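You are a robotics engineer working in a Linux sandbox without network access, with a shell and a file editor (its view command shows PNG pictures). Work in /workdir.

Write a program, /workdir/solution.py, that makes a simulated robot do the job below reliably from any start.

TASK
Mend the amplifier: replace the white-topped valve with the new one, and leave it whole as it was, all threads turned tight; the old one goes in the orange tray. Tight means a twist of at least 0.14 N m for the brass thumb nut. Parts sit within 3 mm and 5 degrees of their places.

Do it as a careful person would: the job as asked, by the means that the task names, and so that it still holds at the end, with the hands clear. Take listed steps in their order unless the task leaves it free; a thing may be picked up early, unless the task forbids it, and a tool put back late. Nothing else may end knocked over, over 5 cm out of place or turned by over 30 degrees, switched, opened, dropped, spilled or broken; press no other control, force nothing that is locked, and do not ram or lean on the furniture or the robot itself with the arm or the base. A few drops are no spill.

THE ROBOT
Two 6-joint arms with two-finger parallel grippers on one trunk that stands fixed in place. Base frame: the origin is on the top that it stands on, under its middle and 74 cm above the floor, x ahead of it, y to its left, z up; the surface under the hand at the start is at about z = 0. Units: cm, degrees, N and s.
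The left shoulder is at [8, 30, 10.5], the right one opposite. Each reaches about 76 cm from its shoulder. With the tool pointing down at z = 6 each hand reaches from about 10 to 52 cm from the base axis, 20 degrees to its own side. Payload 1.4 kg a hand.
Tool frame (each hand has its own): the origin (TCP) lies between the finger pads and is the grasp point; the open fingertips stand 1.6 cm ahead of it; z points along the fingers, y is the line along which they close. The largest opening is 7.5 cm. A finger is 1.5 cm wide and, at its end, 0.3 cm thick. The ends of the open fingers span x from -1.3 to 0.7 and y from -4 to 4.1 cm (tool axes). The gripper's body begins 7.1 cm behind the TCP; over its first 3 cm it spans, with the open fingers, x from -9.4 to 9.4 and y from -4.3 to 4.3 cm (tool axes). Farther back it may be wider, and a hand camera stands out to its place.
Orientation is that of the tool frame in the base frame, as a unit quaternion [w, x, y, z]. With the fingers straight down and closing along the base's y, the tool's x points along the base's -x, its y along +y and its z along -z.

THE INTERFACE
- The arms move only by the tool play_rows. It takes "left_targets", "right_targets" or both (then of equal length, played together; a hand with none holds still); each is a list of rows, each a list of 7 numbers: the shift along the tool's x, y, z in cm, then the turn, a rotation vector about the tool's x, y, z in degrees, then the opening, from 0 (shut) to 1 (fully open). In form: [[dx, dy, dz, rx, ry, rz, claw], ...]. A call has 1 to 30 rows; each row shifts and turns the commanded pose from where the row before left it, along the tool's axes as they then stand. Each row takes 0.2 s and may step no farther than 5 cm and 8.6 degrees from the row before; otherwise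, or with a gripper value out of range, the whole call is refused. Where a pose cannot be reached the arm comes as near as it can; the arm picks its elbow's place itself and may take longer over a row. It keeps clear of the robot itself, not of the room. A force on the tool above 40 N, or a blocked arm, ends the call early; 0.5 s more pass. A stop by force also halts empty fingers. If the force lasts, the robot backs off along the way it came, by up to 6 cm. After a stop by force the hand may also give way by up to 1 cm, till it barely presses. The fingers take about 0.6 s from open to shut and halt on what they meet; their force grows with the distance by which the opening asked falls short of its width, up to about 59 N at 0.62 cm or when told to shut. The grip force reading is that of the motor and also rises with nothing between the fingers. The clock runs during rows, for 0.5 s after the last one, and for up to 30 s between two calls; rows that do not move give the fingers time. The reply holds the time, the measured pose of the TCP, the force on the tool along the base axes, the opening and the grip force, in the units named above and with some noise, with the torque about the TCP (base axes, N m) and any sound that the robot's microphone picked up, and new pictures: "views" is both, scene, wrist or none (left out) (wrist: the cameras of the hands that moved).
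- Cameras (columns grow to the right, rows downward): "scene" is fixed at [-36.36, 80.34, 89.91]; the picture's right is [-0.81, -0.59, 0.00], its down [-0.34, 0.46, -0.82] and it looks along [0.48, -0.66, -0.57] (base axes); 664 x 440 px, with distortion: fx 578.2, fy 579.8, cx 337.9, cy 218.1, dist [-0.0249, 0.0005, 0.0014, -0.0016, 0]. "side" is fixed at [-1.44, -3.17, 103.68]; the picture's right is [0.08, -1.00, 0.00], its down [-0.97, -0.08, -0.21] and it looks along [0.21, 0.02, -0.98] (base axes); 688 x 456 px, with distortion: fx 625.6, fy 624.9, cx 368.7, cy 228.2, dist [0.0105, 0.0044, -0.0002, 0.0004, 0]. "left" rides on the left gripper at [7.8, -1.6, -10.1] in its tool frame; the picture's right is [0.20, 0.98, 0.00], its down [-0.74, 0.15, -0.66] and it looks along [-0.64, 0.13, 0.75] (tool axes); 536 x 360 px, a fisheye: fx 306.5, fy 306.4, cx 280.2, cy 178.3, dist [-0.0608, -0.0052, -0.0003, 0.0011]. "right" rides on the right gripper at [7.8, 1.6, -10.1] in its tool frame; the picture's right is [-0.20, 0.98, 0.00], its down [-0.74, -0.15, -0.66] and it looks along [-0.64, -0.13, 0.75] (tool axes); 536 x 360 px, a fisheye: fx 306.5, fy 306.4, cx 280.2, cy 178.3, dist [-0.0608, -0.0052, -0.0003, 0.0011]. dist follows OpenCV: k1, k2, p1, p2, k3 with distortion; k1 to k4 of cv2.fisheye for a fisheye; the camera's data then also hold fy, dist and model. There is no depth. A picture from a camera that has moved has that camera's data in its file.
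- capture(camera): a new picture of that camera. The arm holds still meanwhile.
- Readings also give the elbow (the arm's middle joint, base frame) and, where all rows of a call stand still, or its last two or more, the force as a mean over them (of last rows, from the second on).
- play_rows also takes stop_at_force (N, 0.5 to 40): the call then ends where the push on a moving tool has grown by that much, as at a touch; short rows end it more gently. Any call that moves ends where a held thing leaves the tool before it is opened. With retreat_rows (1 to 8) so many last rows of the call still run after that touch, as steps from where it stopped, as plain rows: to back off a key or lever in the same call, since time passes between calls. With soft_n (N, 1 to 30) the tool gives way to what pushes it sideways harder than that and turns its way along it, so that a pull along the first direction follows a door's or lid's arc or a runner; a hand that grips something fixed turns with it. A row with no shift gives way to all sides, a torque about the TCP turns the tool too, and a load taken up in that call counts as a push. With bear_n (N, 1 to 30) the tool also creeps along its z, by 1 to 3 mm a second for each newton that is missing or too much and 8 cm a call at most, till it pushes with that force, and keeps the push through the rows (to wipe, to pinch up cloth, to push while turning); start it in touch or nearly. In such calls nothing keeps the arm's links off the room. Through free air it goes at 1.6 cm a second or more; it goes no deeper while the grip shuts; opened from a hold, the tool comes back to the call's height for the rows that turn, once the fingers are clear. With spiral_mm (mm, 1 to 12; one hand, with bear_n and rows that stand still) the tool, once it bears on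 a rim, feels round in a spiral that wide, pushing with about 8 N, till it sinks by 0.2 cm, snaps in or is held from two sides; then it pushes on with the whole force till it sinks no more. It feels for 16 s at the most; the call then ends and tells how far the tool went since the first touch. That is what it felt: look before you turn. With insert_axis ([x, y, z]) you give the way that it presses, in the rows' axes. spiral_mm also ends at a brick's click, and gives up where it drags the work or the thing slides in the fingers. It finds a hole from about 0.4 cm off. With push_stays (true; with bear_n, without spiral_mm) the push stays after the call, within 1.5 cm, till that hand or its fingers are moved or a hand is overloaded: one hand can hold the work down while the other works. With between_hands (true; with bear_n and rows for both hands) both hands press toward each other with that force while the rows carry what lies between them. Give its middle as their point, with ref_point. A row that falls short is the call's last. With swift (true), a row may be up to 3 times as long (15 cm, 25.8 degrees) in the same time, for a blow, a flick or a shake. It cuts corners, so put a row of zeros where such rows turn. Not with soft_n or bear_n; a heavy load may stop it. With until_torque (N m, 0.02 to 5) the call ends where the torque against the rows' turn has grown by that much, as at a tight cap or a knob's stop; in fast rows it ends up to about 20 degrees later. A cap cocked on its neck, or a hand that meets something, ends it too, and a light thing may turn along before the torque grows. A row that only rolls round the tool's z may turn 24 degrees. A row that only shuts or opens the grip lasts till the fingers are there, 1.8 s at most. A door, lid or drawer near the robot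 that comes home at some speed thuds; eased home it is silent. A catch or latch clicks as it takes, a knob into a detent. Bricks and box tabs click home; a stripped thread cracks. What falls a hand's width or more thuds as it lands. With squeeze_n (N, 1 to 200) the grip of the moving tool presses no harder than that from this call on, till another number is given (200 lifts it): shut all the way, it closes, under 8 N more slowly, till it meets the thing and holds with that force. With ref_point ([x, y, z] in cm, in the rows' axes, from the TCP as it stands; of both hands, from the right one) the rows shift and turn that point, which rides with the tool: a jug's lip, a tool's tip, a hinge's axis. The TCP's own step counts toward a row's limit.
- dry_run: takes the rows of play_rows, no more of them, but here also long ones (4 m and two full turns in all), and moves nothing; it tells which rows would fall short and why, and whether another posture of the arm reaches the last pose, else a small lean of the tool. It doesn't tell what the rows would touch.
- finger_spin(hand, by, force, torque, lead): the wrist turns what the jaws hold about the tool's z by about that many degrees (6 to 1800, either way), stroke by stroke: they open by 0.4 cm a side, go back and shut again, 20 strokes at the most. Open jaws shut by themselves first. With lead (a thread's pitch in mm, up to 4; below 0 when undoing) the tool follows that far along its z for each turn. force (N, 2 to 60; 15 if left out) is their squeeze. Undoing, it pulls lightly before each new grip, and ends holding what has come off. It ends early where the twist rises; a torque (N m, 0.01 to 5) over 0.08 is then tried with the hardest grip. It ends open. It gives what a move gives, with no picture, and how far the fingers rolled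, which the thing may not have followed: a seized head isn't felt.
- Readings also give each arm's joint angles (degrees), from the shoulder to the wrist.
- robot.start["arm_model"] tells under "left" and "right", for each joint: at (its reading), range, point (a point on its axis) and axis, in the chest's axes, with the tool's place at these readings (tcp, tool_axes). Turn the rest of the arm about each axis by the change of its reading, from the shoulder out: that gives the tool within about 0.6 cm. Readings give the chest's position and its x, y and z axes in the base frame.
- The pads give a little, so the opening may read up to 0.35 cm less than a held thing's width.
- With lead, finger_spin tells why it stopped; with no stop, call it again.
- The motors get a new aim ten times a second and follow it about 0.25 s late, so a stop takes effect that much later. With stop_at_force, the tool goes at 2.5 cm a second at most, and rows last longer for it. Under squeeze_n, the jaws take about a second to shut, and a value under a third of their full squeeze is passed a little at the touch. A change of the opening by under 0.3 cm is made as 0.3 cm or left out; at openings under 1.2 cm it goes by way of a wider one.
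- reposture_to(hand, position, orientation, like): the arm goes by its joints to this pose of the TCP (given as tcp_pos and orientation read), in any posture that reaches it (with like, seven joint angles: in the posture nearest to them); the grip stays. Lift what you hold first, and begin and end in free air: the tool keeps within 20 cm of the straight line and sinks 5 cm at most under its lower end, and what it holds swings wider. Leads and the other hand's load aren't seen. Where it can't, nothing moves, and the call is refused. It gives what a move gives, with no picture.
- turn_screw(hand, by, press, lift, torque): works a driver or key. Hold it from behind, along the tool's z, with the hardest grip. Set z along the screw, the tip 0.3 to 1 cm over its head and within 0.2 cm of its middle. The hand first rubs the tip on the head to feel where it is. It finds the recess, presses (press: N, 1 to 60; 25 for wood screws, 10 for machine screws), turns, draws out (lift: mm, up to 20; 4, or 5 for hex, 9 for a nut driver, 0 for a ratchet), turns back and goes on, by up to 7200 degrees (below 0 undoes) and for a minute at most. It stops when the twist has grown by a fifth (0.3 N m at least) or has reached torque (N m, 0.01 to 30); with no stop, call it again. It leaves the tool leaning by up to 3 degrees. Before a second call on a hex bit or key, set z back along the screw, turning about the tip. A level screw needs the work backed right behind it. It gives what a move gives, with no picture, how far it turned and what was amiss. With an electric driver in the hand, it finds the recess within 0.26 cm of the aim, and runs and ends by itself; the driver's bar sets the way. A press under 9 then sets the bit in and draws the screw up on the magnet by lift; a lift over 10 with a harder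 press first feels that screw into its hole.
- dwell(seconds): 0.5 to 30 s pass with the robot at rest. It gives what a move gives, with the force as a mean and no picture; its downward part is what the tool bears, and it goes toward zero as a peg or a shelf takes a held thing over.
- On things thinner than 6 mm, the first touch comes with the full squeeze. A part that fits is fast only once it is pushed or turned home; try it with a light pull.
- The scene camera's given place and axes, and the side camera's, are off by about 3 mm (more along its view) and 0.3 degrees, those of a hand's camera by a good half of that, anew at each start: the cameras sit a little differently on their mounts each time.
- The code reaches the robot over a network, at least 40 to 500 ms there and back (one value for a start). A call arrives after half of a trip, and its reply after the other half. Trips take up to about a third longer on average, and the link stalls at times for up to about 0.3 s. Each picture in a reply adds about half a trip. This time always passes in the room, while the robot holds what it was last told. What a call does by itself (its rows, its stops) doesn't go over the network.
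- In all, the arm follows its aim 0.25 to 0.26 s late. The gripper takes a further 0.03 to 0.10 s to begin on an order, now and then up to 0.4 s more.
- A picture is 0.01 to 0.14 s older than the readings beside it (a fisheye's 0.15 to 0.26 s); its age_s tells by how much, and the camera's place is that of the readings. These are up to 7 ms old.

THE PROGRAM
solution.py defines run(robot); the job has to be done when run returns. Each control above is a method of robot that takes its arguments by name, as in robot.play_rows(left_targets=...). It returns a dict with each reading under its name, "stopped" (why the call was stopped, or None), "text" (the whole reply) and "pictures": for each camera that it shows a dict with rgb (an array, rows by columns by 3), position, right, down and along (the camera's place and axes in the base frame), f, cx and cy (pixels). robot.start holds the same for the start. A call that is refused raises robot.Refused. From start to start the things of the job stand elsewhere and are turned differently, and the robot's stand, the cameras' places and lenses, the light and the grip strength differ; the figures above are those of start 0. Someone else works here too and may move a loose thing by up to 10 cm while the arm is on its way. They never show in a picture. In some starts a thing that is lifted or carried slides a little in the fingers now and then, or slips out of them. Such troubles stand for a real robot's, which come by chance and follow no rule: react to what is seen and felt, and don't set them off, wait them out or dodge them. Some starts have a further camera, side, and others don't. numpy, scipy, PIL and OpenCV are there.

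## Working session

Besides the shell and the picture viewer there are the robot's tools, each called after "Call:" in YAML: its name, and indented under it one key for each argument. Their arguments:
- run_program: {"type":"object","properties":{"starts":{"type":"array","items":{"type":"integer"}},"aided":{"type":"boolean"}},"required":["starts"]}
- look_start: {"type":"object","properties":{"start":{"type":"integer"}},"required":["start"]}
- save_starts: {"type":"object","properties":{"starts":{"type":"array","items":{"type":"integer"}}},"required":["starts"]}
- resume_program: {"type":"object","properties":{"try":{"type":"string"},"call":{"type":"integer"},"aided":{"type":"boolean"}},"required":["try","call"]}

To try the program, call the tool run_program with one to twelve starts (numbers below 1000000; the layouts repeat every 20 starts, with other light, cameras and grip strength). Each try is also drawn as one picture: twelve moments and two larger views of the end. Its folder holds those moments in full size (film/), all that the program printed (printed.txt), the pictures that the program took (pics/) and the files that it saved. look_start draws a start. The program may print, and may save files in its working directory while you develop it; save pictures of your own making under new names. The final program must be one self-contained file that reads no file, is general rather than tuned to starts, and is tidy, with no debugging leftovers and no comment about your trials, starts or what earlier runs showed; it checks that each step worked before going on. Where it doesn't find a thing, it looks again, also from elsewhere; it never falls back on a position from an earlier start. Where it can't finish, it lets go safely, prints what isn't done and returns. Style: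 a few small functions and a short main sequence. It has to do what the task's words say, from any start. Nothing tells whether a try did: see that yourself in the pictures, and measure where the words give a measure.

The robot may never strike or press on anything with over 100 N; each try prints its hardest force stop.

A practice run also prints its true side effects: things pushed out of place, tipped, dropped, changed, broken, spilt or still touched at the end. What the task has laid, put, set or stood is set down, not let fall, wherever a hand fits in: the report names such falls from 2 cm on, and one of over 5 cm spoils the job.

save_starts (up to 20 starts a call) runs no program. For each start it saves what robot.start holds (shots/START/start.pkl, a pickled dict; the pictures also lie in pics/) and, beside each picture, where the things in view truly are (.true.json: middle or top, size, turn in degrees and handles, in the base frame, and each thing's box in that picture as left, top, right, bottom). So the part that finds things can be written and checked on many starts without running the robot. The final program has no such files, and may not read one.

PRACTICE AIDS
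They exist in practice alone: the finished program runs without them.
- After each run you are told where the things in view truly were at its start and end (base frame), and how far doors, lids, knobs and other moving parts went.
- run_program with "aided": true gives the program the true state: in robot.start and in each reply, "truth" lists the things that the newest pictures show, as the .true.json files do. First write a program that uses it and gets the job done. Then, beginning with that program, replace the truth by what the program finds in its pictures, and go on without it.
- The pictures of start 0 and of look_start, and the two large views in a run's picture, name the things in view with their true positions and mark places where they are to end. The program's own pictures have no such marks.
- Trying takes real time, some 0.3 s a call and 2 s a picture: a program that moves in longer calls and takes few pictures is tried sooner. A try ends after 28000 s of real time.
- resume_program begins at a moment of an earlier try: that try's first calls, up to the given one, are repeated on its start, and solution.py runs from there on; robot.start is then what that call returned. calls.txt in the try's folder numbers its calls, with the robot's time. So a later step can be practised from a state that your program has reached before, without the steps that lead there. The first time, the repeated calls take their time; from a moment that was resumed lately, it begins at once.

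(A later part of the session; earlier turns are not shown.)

Call:
run_program:
  starts: [1,3,4,6,7,9,12,13]
  aided: true

```text
start 1: the program ran to its end; ended at 936 s after 552 calls; force stops 0; side effects: none; picture: runs/019_start1/film.png
truly, at the start (base frame, cm): valve amplifier middle [22.0, 4.4, 8.0], turned -64.0 degrees; valve guard middle [19.1, 3.0, 14.1], turned -64.0 degrees; valve middle [16.9, 7.4, 8.8], turned -64.0 degrees; valve middle [19.9, -16.8, 1.5], turned -17.0 degrees; valve middle [21.3, -1.5, 8.8], turned -64.0 degrees; brass thumb nut middle [14.8, 11.6, 15.5], turned -64.0 degrees; brass thumb nut middle [23.4, -5.7, 15.5], turned -64.0 degrees; white-topped valve middle [19.1, 3.0, 8.8], turned -64.0 degrees; orange tray top [37.7, 25.0, 0.4], turned -90.0 degrees; orange tray middle [37.7, 25.0, 1.4], turned -90.0 degrees; microphone grille middle [37.7, 42.0, 2.4], turned -90.0 degrees; valve holder middle [36.7, -17.0, 1.7], turned 90.0 degrees; orange rubber damper middle [29.7, 43.0, 0.4], turned -90.0 degrees; blue microphone sleeve middle [37.7, 50.0, 3.3], turned -90.0 degrees; amplifier leaflet middle [56.7, 12.5, 13.3], turned -93.0 degrees; microphone capsule middle [22.7, 43.0, 1.1], turned -90.0 degrees
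truly, at the end (base frame, cm): valve amplifier middle [22.0, 4.4, 8.0], turned -64.0 degrees; valve guard middle [19.1, 2.9, 14.1], turned -64.0 degrees; valve middle [16.9, 7.4, 8.8], turned -64.0 degrees; valve middle [19.1, 3.0, 8.8], turned -64.0 degrees; valve middle [21.3, -1.5, 8.8], turned -64.0 degrees; brass thumb nut middle [14.8, 11.6, 16.1], turned -68.0 degrees; brass thumb nut middle [30.1, -26.2, 0.8], turned -30.0 degrees; white-topped valve middle [37.1, 27.1, 1.9], turned 97.0 degrees; orange tray top [37.7, 25.0, 0.4], turned -90.0 degrees; valve holder middle [36.7, -17.0, 1.7], turned 90.0 degrees; orange tray middle [37.7, 25.0, 1.4], turned -90.0 degrees; valve amplifier volume knob middle [19.0, -6.9, 2.7], turned to 0.0 degrees (shut -135.0, open 135.0); microphone grille middle [37.7, 42.0, 2.4], turned -90.0 degrees; amplifier leaflet middle [56.7, 12.5, 13.3], turned -93.0 degrees; orange rubber damper middle [29.7, 43.0, 0.4], turned -90.0 degrees; microphone capsule middle [22.7, 43.0, 1.1], turned -90.0 degrees
truly, parts that move: valve amplifier volume knob turns from -135 (shut) to 135 (open) degrees: 0 at the start, 0 to 0 on the way, 0 at the end
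#491 the left arm does not reach
#502 the left arm does not reach
#514 the left arm does not reach
#526 the left arm does not reach
#537 the left arm does not reach
#548 the left arm does not reach
The amplifier is not mended; stopped at put nut on: the left arm does not reach.

start 3: the program ran to its end; ended at 1308 s after 745 calls; force stops 0; side effects: none; picture: runs/019_start3/film.png
truly, at the start (base frame, cm): valve amplifier middle [16.2, 5.1, 8.0], turned -80.0 degrees; valve guard middle [13.1, 4.5, 14.1], turned -80.0 degrees; valve middle [12.2, 9.4, 8.8], turned -80.0 degrees; valve middle [23.8, -12.4, 1.5], turned -99.0 degrees; valve middle [14.0, -0.4, 8.8], turned -80.0 degrees; brass thumb nut middle [11.3, 14.0, 15.5], turned -80.0 degrees; brass thumb nut middle [14.8, -5.1, 15.5], turned -80.0 degrees; white-topped valve middle [13.1, 4.5, 8.8], turned -80.0 degrees; orange tray top [32.7, 20.0, 0.4], turned -90.0 degrees; microphone grille middle [32.7, 37.0, 2.4], turned -90.0 degrees; valve holder middle [31.7, -22.0, 1.7], turned 90.0 degrees; orange tray middle [32.7, 20.0, 1.4], turned -90.0 degrees; blue microphone sleeve middle [32.7, 45.0, 3.3], turned -90.0 degrees; orange rubber damper middle [24.7, 38.0, 0.4], turned -90.0 degrees; yellow foam liner middle [24.7, 45.0, 1.5], turned -90.0 degrees; microphone capsule middle [17.7, 38.0, 1.1], turned -90.0 degrees
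truly, at the end (base frame, cm): valve amplifier middle [16.2, 5.1, 8.0], turned -80.0 degrees; valve guard middle [13.0, 4.5, 14.1], turned -80.0 degrees; valve middle [12.2, 9.4, 8.8], turned -80.0 degrees; valve middle [13.1, 4.5, 8.8], turned -80.0 degrees; valve middle [14.0, -0.4, 8.8], turned -80.0 degrees; brass thumb nut middle [11.3, 14.0, 15.5], turned -32.0 degrees; brass thumb nut middle [18.8, -28.5, 0.8], turned 166.0 degrees; white-topped valve middle [32.9, 22.4, 1.9], turned 90.0 degrees; orange tray top [32.7, 20.0, 0.4], turned -90.0 degrees; valve holder middle [31.7, -22.0, 1.7], turned 90.0 degrees; valve amplifier volume knob middle [10.2, -5.0, 2.7], turned to -0.0 degrees (shut -135.0, open 135.0); yellow drum pad middle [4.0, -55.0, 0.8], turned -87.0 degrees; green circuit board middle [19.0, -62.0, 2.9], turned -90.0 degrees; green drum pad middle [-2.5, -55.0, 0.8], turned -89.0 degrees; orange tray middle [32.7, 20.0, 1.4], turned -90.0 degrees; microphone grille middle [32.7, 37.0, 2.4], turned -90.0 degrees
truly, parts that move: valve amplifier volume knob turns from -135 (shut) to 135 (open) degrees: 0 at the start, 0 to 0 on the way, -0 at the end
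#729 the thumb nut is not where it was
 else np.zeros((0,2)),good=((abs(view.last[1])<1)&(view.last[2]>.2)) if hasattr(view,'last') else []))
       ~~~~~~~~~~~~~~~~~~~^^
  File "solution.py", line 405, in pixels
    T = np.array([to_camera @ thing.pose(x) for thing in self.things])[self.owner]
        ~~~~~~~~~~~~~~~~~~~~~~~~~~~~~~~~~~~~~~~~~~~~~~~~~~~~~~~~~~~~~~^^^^^^^^^^^^
IndexError: index 6 is out of bounds for axis 0 with size 6

start 4: the program ran to its end; ended at 687 s after 384 calls; force stops 0; side effects: va valve1 is still touched; picture: runs/019_start4/film.png
truly, at the start (base frame, cm): valve amplifier middle [17.7, -6.2, 8.0], turned -83.0 degrees; valve guard middle [14.6, -6.6, 14.1], turned -83.0 degrees; valve middle [14.0, -1.6, 8.8], turned -83.0 degrees; valve middle [17.7, 20.8, 1.5], turned 31.0 degrees; valve middle [15.1, -11.6, 8.8], turned -83.0 degrees; brass thumb nut middle [13.5, 3.0, 15.5], turned -83.0 degrees; brass thumb nut middle [15.7, -16.2, 15.5], turned -83.0 degrees; white-topped valve middle [14.6, -6.6, 8.8], turned -83.0 degrees; orange tray top [30.8, 24.1, 0.4], turned -84.0 degrees; orange tray middle [30.8, 24.1, 1.4], turned -84.0 degrees; microphone grille middle [32.7, 47.0, 2.4], turned -90.0 degrees; valve holder middle [31.7, -12.0, 1.7], turned 90.0 degrees; amplifier leaflet middle [51.5, 10.8, 13.3], turned -94.0 degrees; orange rubber damper middle [24.7, 48.0, 0.4], turned -90.0 degrees; blue microphone sleeve middle [32.7, 55.0, 3.3], turned -90.0 degrees; microphone capsule middle [17.7, 48.0, 1.1], turned -90.0 degrees
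truly, at the end (base frame, cm): valve amplifier middle [17.0, -5.8, 8.0], turned -87.0 degrees; valve guard middle [12.4, 12.8, 0.7], turned 177.0 degrees; valve middle [13.6, -0.9, 8.8], turned -87.0 degrees; valve middle [27.3, -12.5, 19.2], turned -81.0 degrees; valve middle [14.1, -10.9, 8.8], turned -87.0 degrees; brass thumb nut middle [29.2, 10.9, 0.8], turned -4.0 degrees; brass thumb nut middle [36.2, -23.1, 0.8], turned -133.0 degrees; white-topped valve middle [31.7, 25.1, 1.9], turned 114.0 degrees; orange tray top [30.8, 24.1, 0.4], turned -85.0 degrees; valve holder middle [31.7, -12.0, 1.7], turned 90.0 degrees; valve amplifier volume knob middle [9.7, -14.9, 2.7], turned to -0.0 degrees (shut -135.0, open 135.0); amplifier leaflet middle [51.5, 10.8, 13.3], turned -94.0 degrees; orange tray middle [30.8, 24.1, 1.4], turned -85.0 degrees; green circuit board middle [19.0, -52.0, 2.9], turned -90.0 degrees; yellow drum pad middle [4.0, -45.0, 0.8], turned -87.0 degrees
truly, parts that move: valve amplifier volume knob turns from -135 (shut) to 135 (open) degrees: 0 at the start, 0 to 0 on the way, -0 at the end
 else np.zeros((0,2)),good=((abs(view.last[1])<1)&(view.last[2]>.2)) if hasattr(view,'last') else []))
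       ~~~~~~~~~~~~~~~~~~~^^
  File "solution.py", line 405, in pixels
    T = np.array([to_camera @ thing.pose(x) for thing in self.things])[self.owner]
        ~~~~~~~~~~~~~~~~~~~~~~~~~~~~~~~~~~~~~~~~~~~~~~~~~~~~~~~~~~~~~~^^^^^^^^^^^^
IndexError: index 3 is out of bounds for axis 0 with size 3

start 6: the program ran to its end; ended at 824 s after 333 calls; force stops 0; side effects: va nut1 is still touched; picture: runs/019_start6/film.png
truly, at the start (base frame, cm): valve amplifier middle [17.9, 3.6, 8.0], turned -85.0 degrees; valve guard middle [14.8, 3.4, 14.1], turned -85.0 degrees; valve middle [14.4, 8.4, 8.8], turned -85.0 degrees; valve middle [31.2, 3.3, 1.5], turned 176.0 degrees; valve middle [15.2, -1.6, 8.8], turned -85.0 degrees; brass thumb nut middle [14.0, 13.1, 15.5], turned -85.0 degrees; brass thumb nut middle [15.5, -6.3, 15.5], turned -85.0 degrees; white-topped valve middle [14.8, 3.4, 8.8], turned -85.0 degrees; orange tray top [27.7, 25.0, 0.4], turned -90.0 degrees; orange tray middle [27.7, 25.0, 1.4], turned -90.0 degrees; microphone grille middle [27.7, 42.0, 2.4], turned -90.0 degrees; valve holder middle [26.7, -17.0, 1.7], turned 90.0 degrees; blue microphone sleeve middle [27.7, 50.0, 3.3], turned -90.0 degrees; orange rubber damper middle [19.7, 43.0, 0.4], turned -90.0 degrees; amplifier leaflet middle [47.8, -0.9, 13.3], turned -88.0 degrees; yellow foam liner middle [19.7, 50.0, 1.5], turned -90.0 degrees
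truly, at the end (base frame, cm): valve amplifier middle [17.9, 3.6, 8.0], turned -85.0 degrees; valve guard middle [14.8, 3.4, 14.1], turned -85.0 degrees; valve middle [14.4, 8.4, 8.8], turned -85.0 degrees; valve middle [31.2, 3.3, 1.5], turned 176.0 degrees; valve middle [15.2, -1.6, 8.8], turned -85.0 degrees; brass thumb nut middle [44.9, 31.9, 0.8], turned 140.0 degrees; brass thumb nut middle [26.3, -28.2, 2.0], turned -116.0 degrees; white-topped valve middle [14.8, 3.4, 8.8], turned -85.0 degrees; orange tray top [27.7, 25.0, 0.4], turned -90.0 degrees; valve holder middle [26.7, -17.0, 1.7], turned 90.0 degrees; valve amplifier volume knob middle [10.9, -5.7, 2.7], turned to -0.0 degrees (shut -135.0, open 135.0); green circuit board middle [14.0, -57.0, 2.9], turned -90.0 degrees; circuit board rest middle [14.0, -57.0, 0.9], turned -90.0 degrees; orange tray middle [27.7, 25.0, 1.4], turned -90.0 degrees; amplifier leaflet middle [47.8, -0.9, 13.3], turned -88.0 degrees; yellow drum pad middle [-1.0, -50.0, 0.8], turned -87.0 degrees
truly, parts that move: valve amplifier volume knob turns from -135 (shut) to 135 (open) degrees: 0 at the start, 0 to 0 on the way, -0 at the end
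#82 the new valve is nowhere to be seen
 else np.zeros((0,2)),good=((abs(view.last[1])<1)&(view.last[2]>.2)) if hasattr(view,'last') else []))
       ~~~~~~~~~~~~~~~~~~~^^
  File "solution.py", line 405, in pixels
    T = np.array([to_camera @ thing.pose(x) for thing in self.things])[self.owner]
        ~~~~~~~~~~~~~~~~~~~~~~~~~~~~~~~~~~~~~~~~~~~~~~~~~~~~~~~~~~~~~~^^^^^^^^^^^^
IndexError: index 5 is out of bounds for axis 0 with size 5

start 7: the program ran to its end; ended at 1198 s after 781 calls; force stops 0; side effects: none; picture: runs/019_start7/film.png
truly, at the start (base frame, cm): valve amplifier middle [26.0, -4.0, 8.0], turned -102.0 degrees; valve guard middle [22.9, -3.4, 14.1], turned -102.0 degrees; valve middle [23.9, 1.5, 8.8], turned -102.0 degrees; valve middle [41.7, -9.7, 1.5], turned -157.0 degrees; valve middle [21.9, -8.3, 8.8], turned -102.0 degrees; brass thumb nut middle [24.8, 6.1, 15.5], turned -102.0 degrees; brass thumb nut middle [20.9, -12.9, 15.5], turned -102.0 degrees; white-topped valve middle [22.9, -3.4, 8.8], turned -102.0 degrees; orange tray top [42.7, 10.0, 0.4], turned -90.0 degrees; microphone grille middle [42.7, 27.0, 2.4], turned -90.0 degrees; blue microphone sleeve middle [42.7, 35.0, 3.3], turned -90.0 degrees; valve holder middle [41.7, -32.0, 1.7], turned 90.0 degrees; orange rubber damper middle [34.7, 28.0, 0.4], turned -90.0 degrees; yellow foam liner middle [34.7, 35.0, 1.5], turned -90.0 degrees; microphone capsule middle [27.7, 28.0, 1.1], turned -90.0 degrees; stand stem middle [27.7, 35.0, 2.4], turned -90.0 degrees
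truly, at the end (base frame, cm): valve amplifier middle [26.0, -4.0, 8.0], turned -102.0 degrees; valve guard middle [16.0, 24.0, 0.7], turned -121.0 degrees; valve middle [23.9, 1.5, 8.8], turned -102.0 degrees; valve middle [22.9, -3.4, 8.8], turned -102.0 degrees; valve middle [21.9, -8.3, 8.8], turned -102.0 degrees; brass thumb nut middle [28.2, 17.4, 0.8], turned 6.0 degrees; brass thumb nut middle [23.1, -24.1, 0.8], turned -105.0 degrees; white-topped valve middle [43.8, 9.9, 1.9], turned 99.0 degrees; orange tray top [42.7, 10.0, 0.4], turned -90.0 degrees; microphone capsule middle [27.7, 28.0, 1.1], turned -90.0 degrees; microphone grille middle [42.7, 27.0, 2.4], turned -90.0 degrees; orange rubber damper middle [34.7, 28.0, 0.4], turned -90.0 degrees; yellow foam liner middle [34.7, 35.0, 1.5], turned -90.0 degrees; stand stem middle [27.7, 35.0, 2.4], turned -90.0 degrees; blue microphone sleeve middle [42.7, 35.0, 3.3], turned -90.0 degrees; valve holder middle [41.7, -32.0, 1.7], turned 90.0 degrees
truly, parts that move: valve amplifier volume knob turns from -135 (shut) to 135 (open) degrees: 0 at the start, 0 to 0 on the way, 0 at the end
#343 the right arm was stopped on its way
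#697 the guard is not where it was
#714 no way to bring the guard to its place
#732 no way to bring the guard to its place
#747 no way to bring the guard to its place
#762 no way to bring the guard to its place
#777 no way to bring the guard to its place
The amplifier is not mended; stopped at put guard on: no way to bring the guard to its place.

start 9: the program ran to its end; ended at 538 s after 314 calls; force stops 0; side effects: va nut0 is still touched; picture: runs/019_start9/film.png
truly, at the start (base frame, cm): valve amplifier middle [17.6, 6.2, 8.0], turned -76.0 degrees; valve guard middle [14.5, 5.5, 14.1], turned -76.0 degrees; valve middle [13.2, 10.3, 8.8], turned -76.0 degrees; valve middle [27.0, -11.9, 1.5], turned -112.0 degrees; valve middle [15.7, 0.6, 8.8], turned -76.0 degrees; brass thumb nut middle [12.0, 14.8, 15.5], turned -76.0 degrees; brass thumb nut middle [16.9, -3.9, 15.5], turned -76.0 degrees; white-topped valve middle [14.5, 5.4, 8.8], turned -76.0 degrees; orange tray top [27.7, 25.0, 0.4], turned -90.0 degrees; valve holder middle [26.7, -17.0, 1.7], turned 90.0 degrees; orange tray middle [27.7, 25.0, 1.4], turned -90.0 degrees; microphone grille middle [27.7, 42.0, 2.4], turned -90.0 degrees; blue microphone sleeve middle [27.7, 50.0, 3.3], turned -90.0 degrees; orange rubber damper middle [19.7, 43.0, 0.4], turned -90.0 degrees; amplifier leaflet middle [44.6, -4.3, 13.3], turned -90.0 degrees; yellow foam liner middle [19.7, 50.0, 1.5], turned -90.0 degrees
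truly, at the end (base frame, cm): valve amplifier middle [17.6, 6.2, 8.0], turned -76.0 degrees; valve guard middle [14.5, 5.4, 14.1], turned -76.0 degrees; valve middle [13.2, 10.3, 8.8], turned -76.0 degrees; valve middle [27.0, -11.9, 1.5], turned -112.0 degrees; valve middle [15.7, 0.6, 8.8], turned -76.0 degrees; brass thumb nut middle [42.8, 28.4, 2.0], turned 11.0 degrees; brass thumb nut middle [16.9, -3.9, 15.5], turned -76.0 degrees; white-topped valve middle [14.5, 5.4, 8.8], turned -76.0 degrees; orange tray top [27.7, 25.0, 0.4], turned -90.0 degrees; orange tray middle [27.7, 25.0, 1.4], turned -90.0 degrees; microphone grille middle [27.7, 42.0, 2.4], turned -90.0 degrees; blue microphone sleeve middle [27.7, 50.0, 3.3], turned -90.0 degrees; orange rubber damper middle [19.7, 43.0, 0.4], turned -90.0 degrees; yellow foam liner middle [19.7, 50.0, 1.5], turned -90.0 degrees; amplifier leaflet middle [44.6, -4.3, 13.3], turned -90.0 degrees; microphone capsule middle [12.7, 43.0, 1.1], turned -90.0 degrees
truly, parts that move: valve amplifier volume knob turns from -135 (shut) to 135 (open) degrees: 0 at the start, 0 to 0 on the way, 0 at the end
 else np.zeros((0,2)),good=((abs(view.last[1])<1)&(view.last[2]>.2)) if hasattr(view,'last') else []))
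       ~~~~~~~~~~~~~~~~~~~^^
  File "solution.py", line 405, in pixels
    T = np.array([to_camera @ thing.pose(x) for thing in self.things])[self.owner]
        ~~~~~~~~~~~~~~~~~~~~~~~~~~~~~~~~~~~~~~~~~~~~~~~~~~~~~~~~~~~~~~^^^^^^^^^^^^
IndexError: index 6 is out of bounds for axis 0 with size 6

start 12: the program ran to its end; ended at 647 s after 324 calls; force stops 0; side effects: va guard is still touched; picture: runs/019_start12/film.png
truly, at the start (base frame, cm): valve amplifier middle [22.6, 8.1, 8.0], turned -67.0 degrees; valve guard middle [19.6, 6.9, 14.1], turned -67.0 degrees; valve middle [17.7, 11.4, 8.8], turned -67.0 degrees; valve middle [44.9, -11.5, 1.5], turned 148.0 degrees; valve middle [21.6, 2.3, 8.8], turned -67.0 degrees; brass thumb nut middle [15.8, 15.8, 15.5], turned -67.0 degrees; brass thumb nut middle [23.5, -2.1, 15.5], turned -67.0 degrees; white-topped valve middle [19.6, 6.9, 8.8], turned -67.0 degrees; orange tray top [32.7, 30.0, 0.4], turned -90.0 degrees; orange tray middle [32.7, 30.0, 1.4], turned -90.0 degrees; amplifier leaflet middle [51.8, 17.6, 13.3], turned -88.0 degrees; microphone grille middle [32.7, 47.0, 2.4], turned -90.0 degrees; valve holder middle [31.7, -12.0, 1.7], turned 90.0 degrees; orange rubber damper middle [24.7, 48.0, 0.4], turned -90.0 degrees; blue microphone sleeve middle [32.7, 55.0, 3.3], turned -90.0 degrees; microphone capsule middle [17.7, 48.0, 1.1], turned -90.0 degrees
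truly, at the end (base frame, cm): valve amplifier middle [22.6, 8.1, 8.0], turned -67.0 degrees; valve guard middle [38.5, -24.1, 3.8], turned 178.0 degrees; valve middle [17.7, 11.4, 8.8], turned -67.0 degrees; valve middle [44.9, -11.5, 1.5], turned 148.0 degrees; valve middle [21.6, 2.3, 8.8], turned -67.0 degrees; brass thumb nut middle [19.6, 37.0, 0.8], turned 59.0 degrees; brass thumb nut middle [17.2, -15.9, 0.8], turned 40.0 degrees; white-topped valve middle [19.6, 6.8, 8.8], turned -67.0 degrees; orange tray top [32.7, 30.0, 0.4], turned -90.0 degrees; valve holder middle [31.7, -12.0, 1.7], turned 90.0 degrees; valve amplifier volume knob middle [18.9, -3.0, 2.7], turned to -0.0 degrees (shut -135.0, open 135.0); green circuit board middle [19.0, -52.0, 2.9], turned -90.0 degrees; amplifier leaflet middle [51.8, 17.6, 13.3], turned -88.0 degrees; orange tray middle [32.7, 30.0, 1.4], turned -90.0 degrees; yellow drum pad middle [4.0, -45.0, 0.8], turned -87.0 degrees; microphone grille middle [32.7, 47.0, 2.4], turned -90.0 degrees
truly, parts that move: valve amplifier volume knob turns from -135 (shut) to 135 (open) degrees: 0 at the start, 0 to 0 on the way, -0 at the end
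 else np.zeros((0,2)),good=((abs(view.last[1])<1)&(view.last[2]>.2)) if hasattr(view,'last') else []))
       ~~~~~~~~~~~~~~~~~~~^^
  File "solution.py", line 405, in pixels
    T = np.array([to_camera @ thing.pose(x) for thing in self.things])[self.owner]
        ~~~~~~~~~~~~~~~~~~~~~~~~~~~~~~~~~~~~~~~~~~~~~~~~~~~~~~~~~~~~~~^^^^^^^^^^^^
IndexError: index 4 is out of bounds for axis 0 with size 4

start 13: the program did not end by itself; ended at 2021 s after 1566 calls; force stops 0; side effects: va valve1 is still touched; picture: runs/019_start13/film.png
truly, at the start (base frame, cm): valve amplifier middle [31.5, -3.6, 8.0], turned -79.0 degrees; valve guard middle [28.3, -4.2, 14.1], turned -79.0 degrees; valve middle [27.4, 0.7, 8.8], turned -79.0 degrees; valve middle [46.7, -7.9, 1.5], turned 26.0 degrees; valve middle [29.3, -9.1, 8.8], turned -79.0 degrees; brass thumb nut middle [26.5, 5.3, 15.5], turned -79.0 degrees; brass thumb nut middle [30.2, -13.7, 15.5], turned -79.0 degrees; white-topped valve middle [28.3, -4.2, 8.8], turned -79.0 degrees; orange tray top [42.7, 20.0, 0.4], turned -90.0 degrees; microphone grille middle [42.7, 37.0, 2.4], turned -90.0 degrees; valve holder middle [41.7, -22.0, 1.7], turned 90.0 degrees; orange tray middle [42.7, 20.0, 1.4], turned -90.0 degrees; orange rubber damper middle [34.7, 38.0, 0.4], turned -90.0 degrees; blue microphone sleeve middle [42.7, 45.0, 3.3], turned -90.0 degrees; microphone capsule middle [27.7, 38.0, 1.1], turned -90.0 degrees; yellow foam liner middle [34.7, 45.0, 1.5], turned -90.0 degrees
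truly, at the end (base frame, cm): valve amplifier middle [31.5, -3.6, 8.0], turned -79.0 degrees; valve guard middle [15.2, 1.5, 0.7], turned -96.0 degrees; valve middle [27.4, 0.7, 8.8], turned -79.0 degrees; valve middle [28.5, -4.1, 10.3], turned -18.0 degrees; valve middle [29.3, -9.1, 8.8], turned -79.0 degrees; brass thumb nut middle [22.8, 17.9, 0.8], turned 150.0 degrees; brass thumb nut middle [30.6, -25.5, 0.8], turned 31.0 degrees; white-topped valve middle [43.0, 19.8, 1.9], turned 106.0 degrees; orange tray top [42.7, 20.0, 0.4], turned -90.0 degrees; valve amplifier volume knob middle [25.6, -13.7, 2.7], turned to 0.0 degrees (shut -135.0, open 135.0); valve holder middle [41.7, -22.0, 1.7], turned 90.0 degrees; orange tray middle [42.7, 20.0, 1.4], turned -90.0 degrees; amplifier leaflet middle [63.0, -3.8, 13.3], turned -91.0 degrees; microphone capsule middle [27.7, 38.0, 1.1], turned -90.0 degrees; orange rubber damper middle [34.7, 38.0, 0.4], turned -90.0 degrees; microphone grille middle [42.7, 37.0, 2.4], turned -90.0 degrees
truly, parts that move: valve amplifier volume knob turns from -135 (shut) to 135 (open) degrees: 0 at the start, 0 to 0 on the way, 0 at the end
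#90 the new valve is nowhere to be seen
#394 the valve is not where it was
#426 the new valve is not where it was
#443 the new valve is not where it was
#556 the new valve is not where it was
#975 the new valve is not where it was
#1369 the new valve does not go in
#1564 the new valve is not where it was
The amplifier is not mended; stopped at plug in: the new valve is not where it was.
```

```bash
cd /workdir; wc -l src/*.py; ls runs | tail -20; cat dev/hooks.py
```

```text
   81 src/a_geom.py
  147 src/b_shapes.py
  255 src/c_vision.py
   66 src/d_kin.py
  217 src/e_arm.py
   99 src/f_colour.py
  144 src/g_world.py
  185 src/h_find.py
  252 src/i_handle.py
  106 src/j_nuts.py
  154 src/k_job.py
 1706 total
015_start16
016_start0
016_start11
016_start13
016_start2
017_start0
017_start11
017_start13
017_start2
017_start5
017_start8
018_start11
019_start1
019_start12
019_start13
019_start3
019_start4
019_start6
019_start7
019_start9
# ---- DEV hooks
import pickle, traceback
np.set_printoptions(precision=2, suppress=True, linewidth=200)
LOG=[dict(n=0)]; NCALL=[0]; OUT=open('log.txt','w')
def P(*a):
    print(*a,file=OUT,flush=True)
    if a[0]=='MISHAP': print('#%d'%NCALL[0],a[1])
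def _notes(r): return [l for l in r['text'].split('\n') if not l.startswith(('left_','right_','chest','time')) and 'joints allow' not in l and l not in('taken','')]
def _state(w):
    T=w.things+[t for a in w.arms for t in (a.foot,a.camera,a.hand)]+w.cameras
    ref=lambda p: None if p is None else ('arm',w.arms.index(p)) if p in w.arms else ('thing',T.index(p))
    return dict(heights=w.heights.astype(np.int8),casts=[t.cast for t in T],old=ref(w.old),mean=w.belief.mean.copy(),cov=w.belief.cov.astype(np.float32),things=[(t.local,ref(t.parent)) for t in T],
        arms=[dict(aim=a.aim,command=a.command,bias=a.bias,opening=a.opening,adrift=a.adrift,held=ref(a.held)) for a in w.arms],
        reading={k:v for k,v in w.reading.items() if k not in('pictures','arm_model')})
def _restore(w,s):
    T=w.things+[t for a in w.arms for t in (a.foot,a.camera,a.hand)]+w.cameras
    de=lambda p: None if p is None else (w.arms if p[0]=='arm' else T)[p[1]]
    w.belief.mean,w.belief.cov=s['mean'].copy(),s['cov'].astype(float)+1e-6*np.eye(len(s['cov']))
    for t,(l,p) in zip(T,s['things']): t.local,t.parent=l,de(p)
    w.reading.update(s['reading']); w.heights=s['heights'].astype(int); w.old=de(s['old'])
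    for t,c in zip(T,s['casts']): t.cast=c
    for v in w.valves*bool(w.old): v.solids=valve_solids('white' if v is w.old else 'getter')
    for a,d in zip(w.arms,s['arms']):
        a.__dict__.update(d); a.held=de(d['held']); a.joints=a.chain.solve(tool_pose(w.reading,a.side)); a.hand.solids=hand_solids(round(float(a.read('gripper_width')),1))
def _trace(w,control,args,r):
    NCALL[0]+=1
    LOG.append(dict(n=NCALL[0],control=control,args=args,reply={k:v for k,v in r.items() if k!='arm_model'}))
    n=_notes(r)
    if n or r['stopped']: P('  #%d'%NCALL[0],control,r.get('time'),n or r['stopped'])
def _note(w,view,things,sh,ln):
    res=list(zip(sh,ln)); arm=view.camera.parent
    LOG[-1].setdefault('fits',[]).append(dict(state=_state(w),things=[w.things.index(t) if t in w.things else -1 for t in things],res=res,
        uv=view.last[0].pixels().astype(np.float32) if hasattr(view,'last') else np.zeros((0,2)),good=((abs(view.last[1])<1)&(view.last[2]>.2)) if hasattr(view,'last') else []))
    P('  #%d look'%NCALL[0],view.camera.name[:2],' '.join('%s %.2f/%d'%(t.name.split()[-1][:5],*x) for t,x in zip(things,res)))
World.say=lambda w,*a:P(*a); World.trace=_trace; World.note=_note
def checkpoint(w,name):
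    P('== checkpoint',name,'call',NCALL[0],'t',w.reading['time'])
    st={k:v for k,v in w.robot.start.items()} if 'START' not in globals() else START
    st=dict(st,pictures={c:{k:v for k,v in p.items() if k!='rgb'} for c,p in st['pictures'].items()})
    pickle.dump(dict(state=_state(w),start=st,n=NCALL[0]),open('ck_%s.pkl'%name,'wb'))
def resumed(robot):
    global START
    import base64,zlib
    ck=pickle.loads(zlib.decompress(base64.b64decode(CKPT))); START=ck['start']
    class R: start=START
    w=World(R); w.robot=robot; _restore(w,ck['state']); w.chart([]); w.reading.update(robot.start); NCALL[0]=ck['n']
    return w
def truth(w,name): return [t for t in w.reading.get('truth',[]) if t['name']==name and 'centre' in t]
def tshow(w,name): P('   truth',name,[(t['centre'],t['yaw'],t['tilt']) for t in truth(w,name)])
_run=run
def run(robot):
    LOG[0]['start']=robot.start
    try: _run(robot)
    except Exception: P(traceback.format_exc()); print(traceback.format_exc()[-400:])
    finally: pickle.dump(LOG,open('log.pkl','wb'))
```

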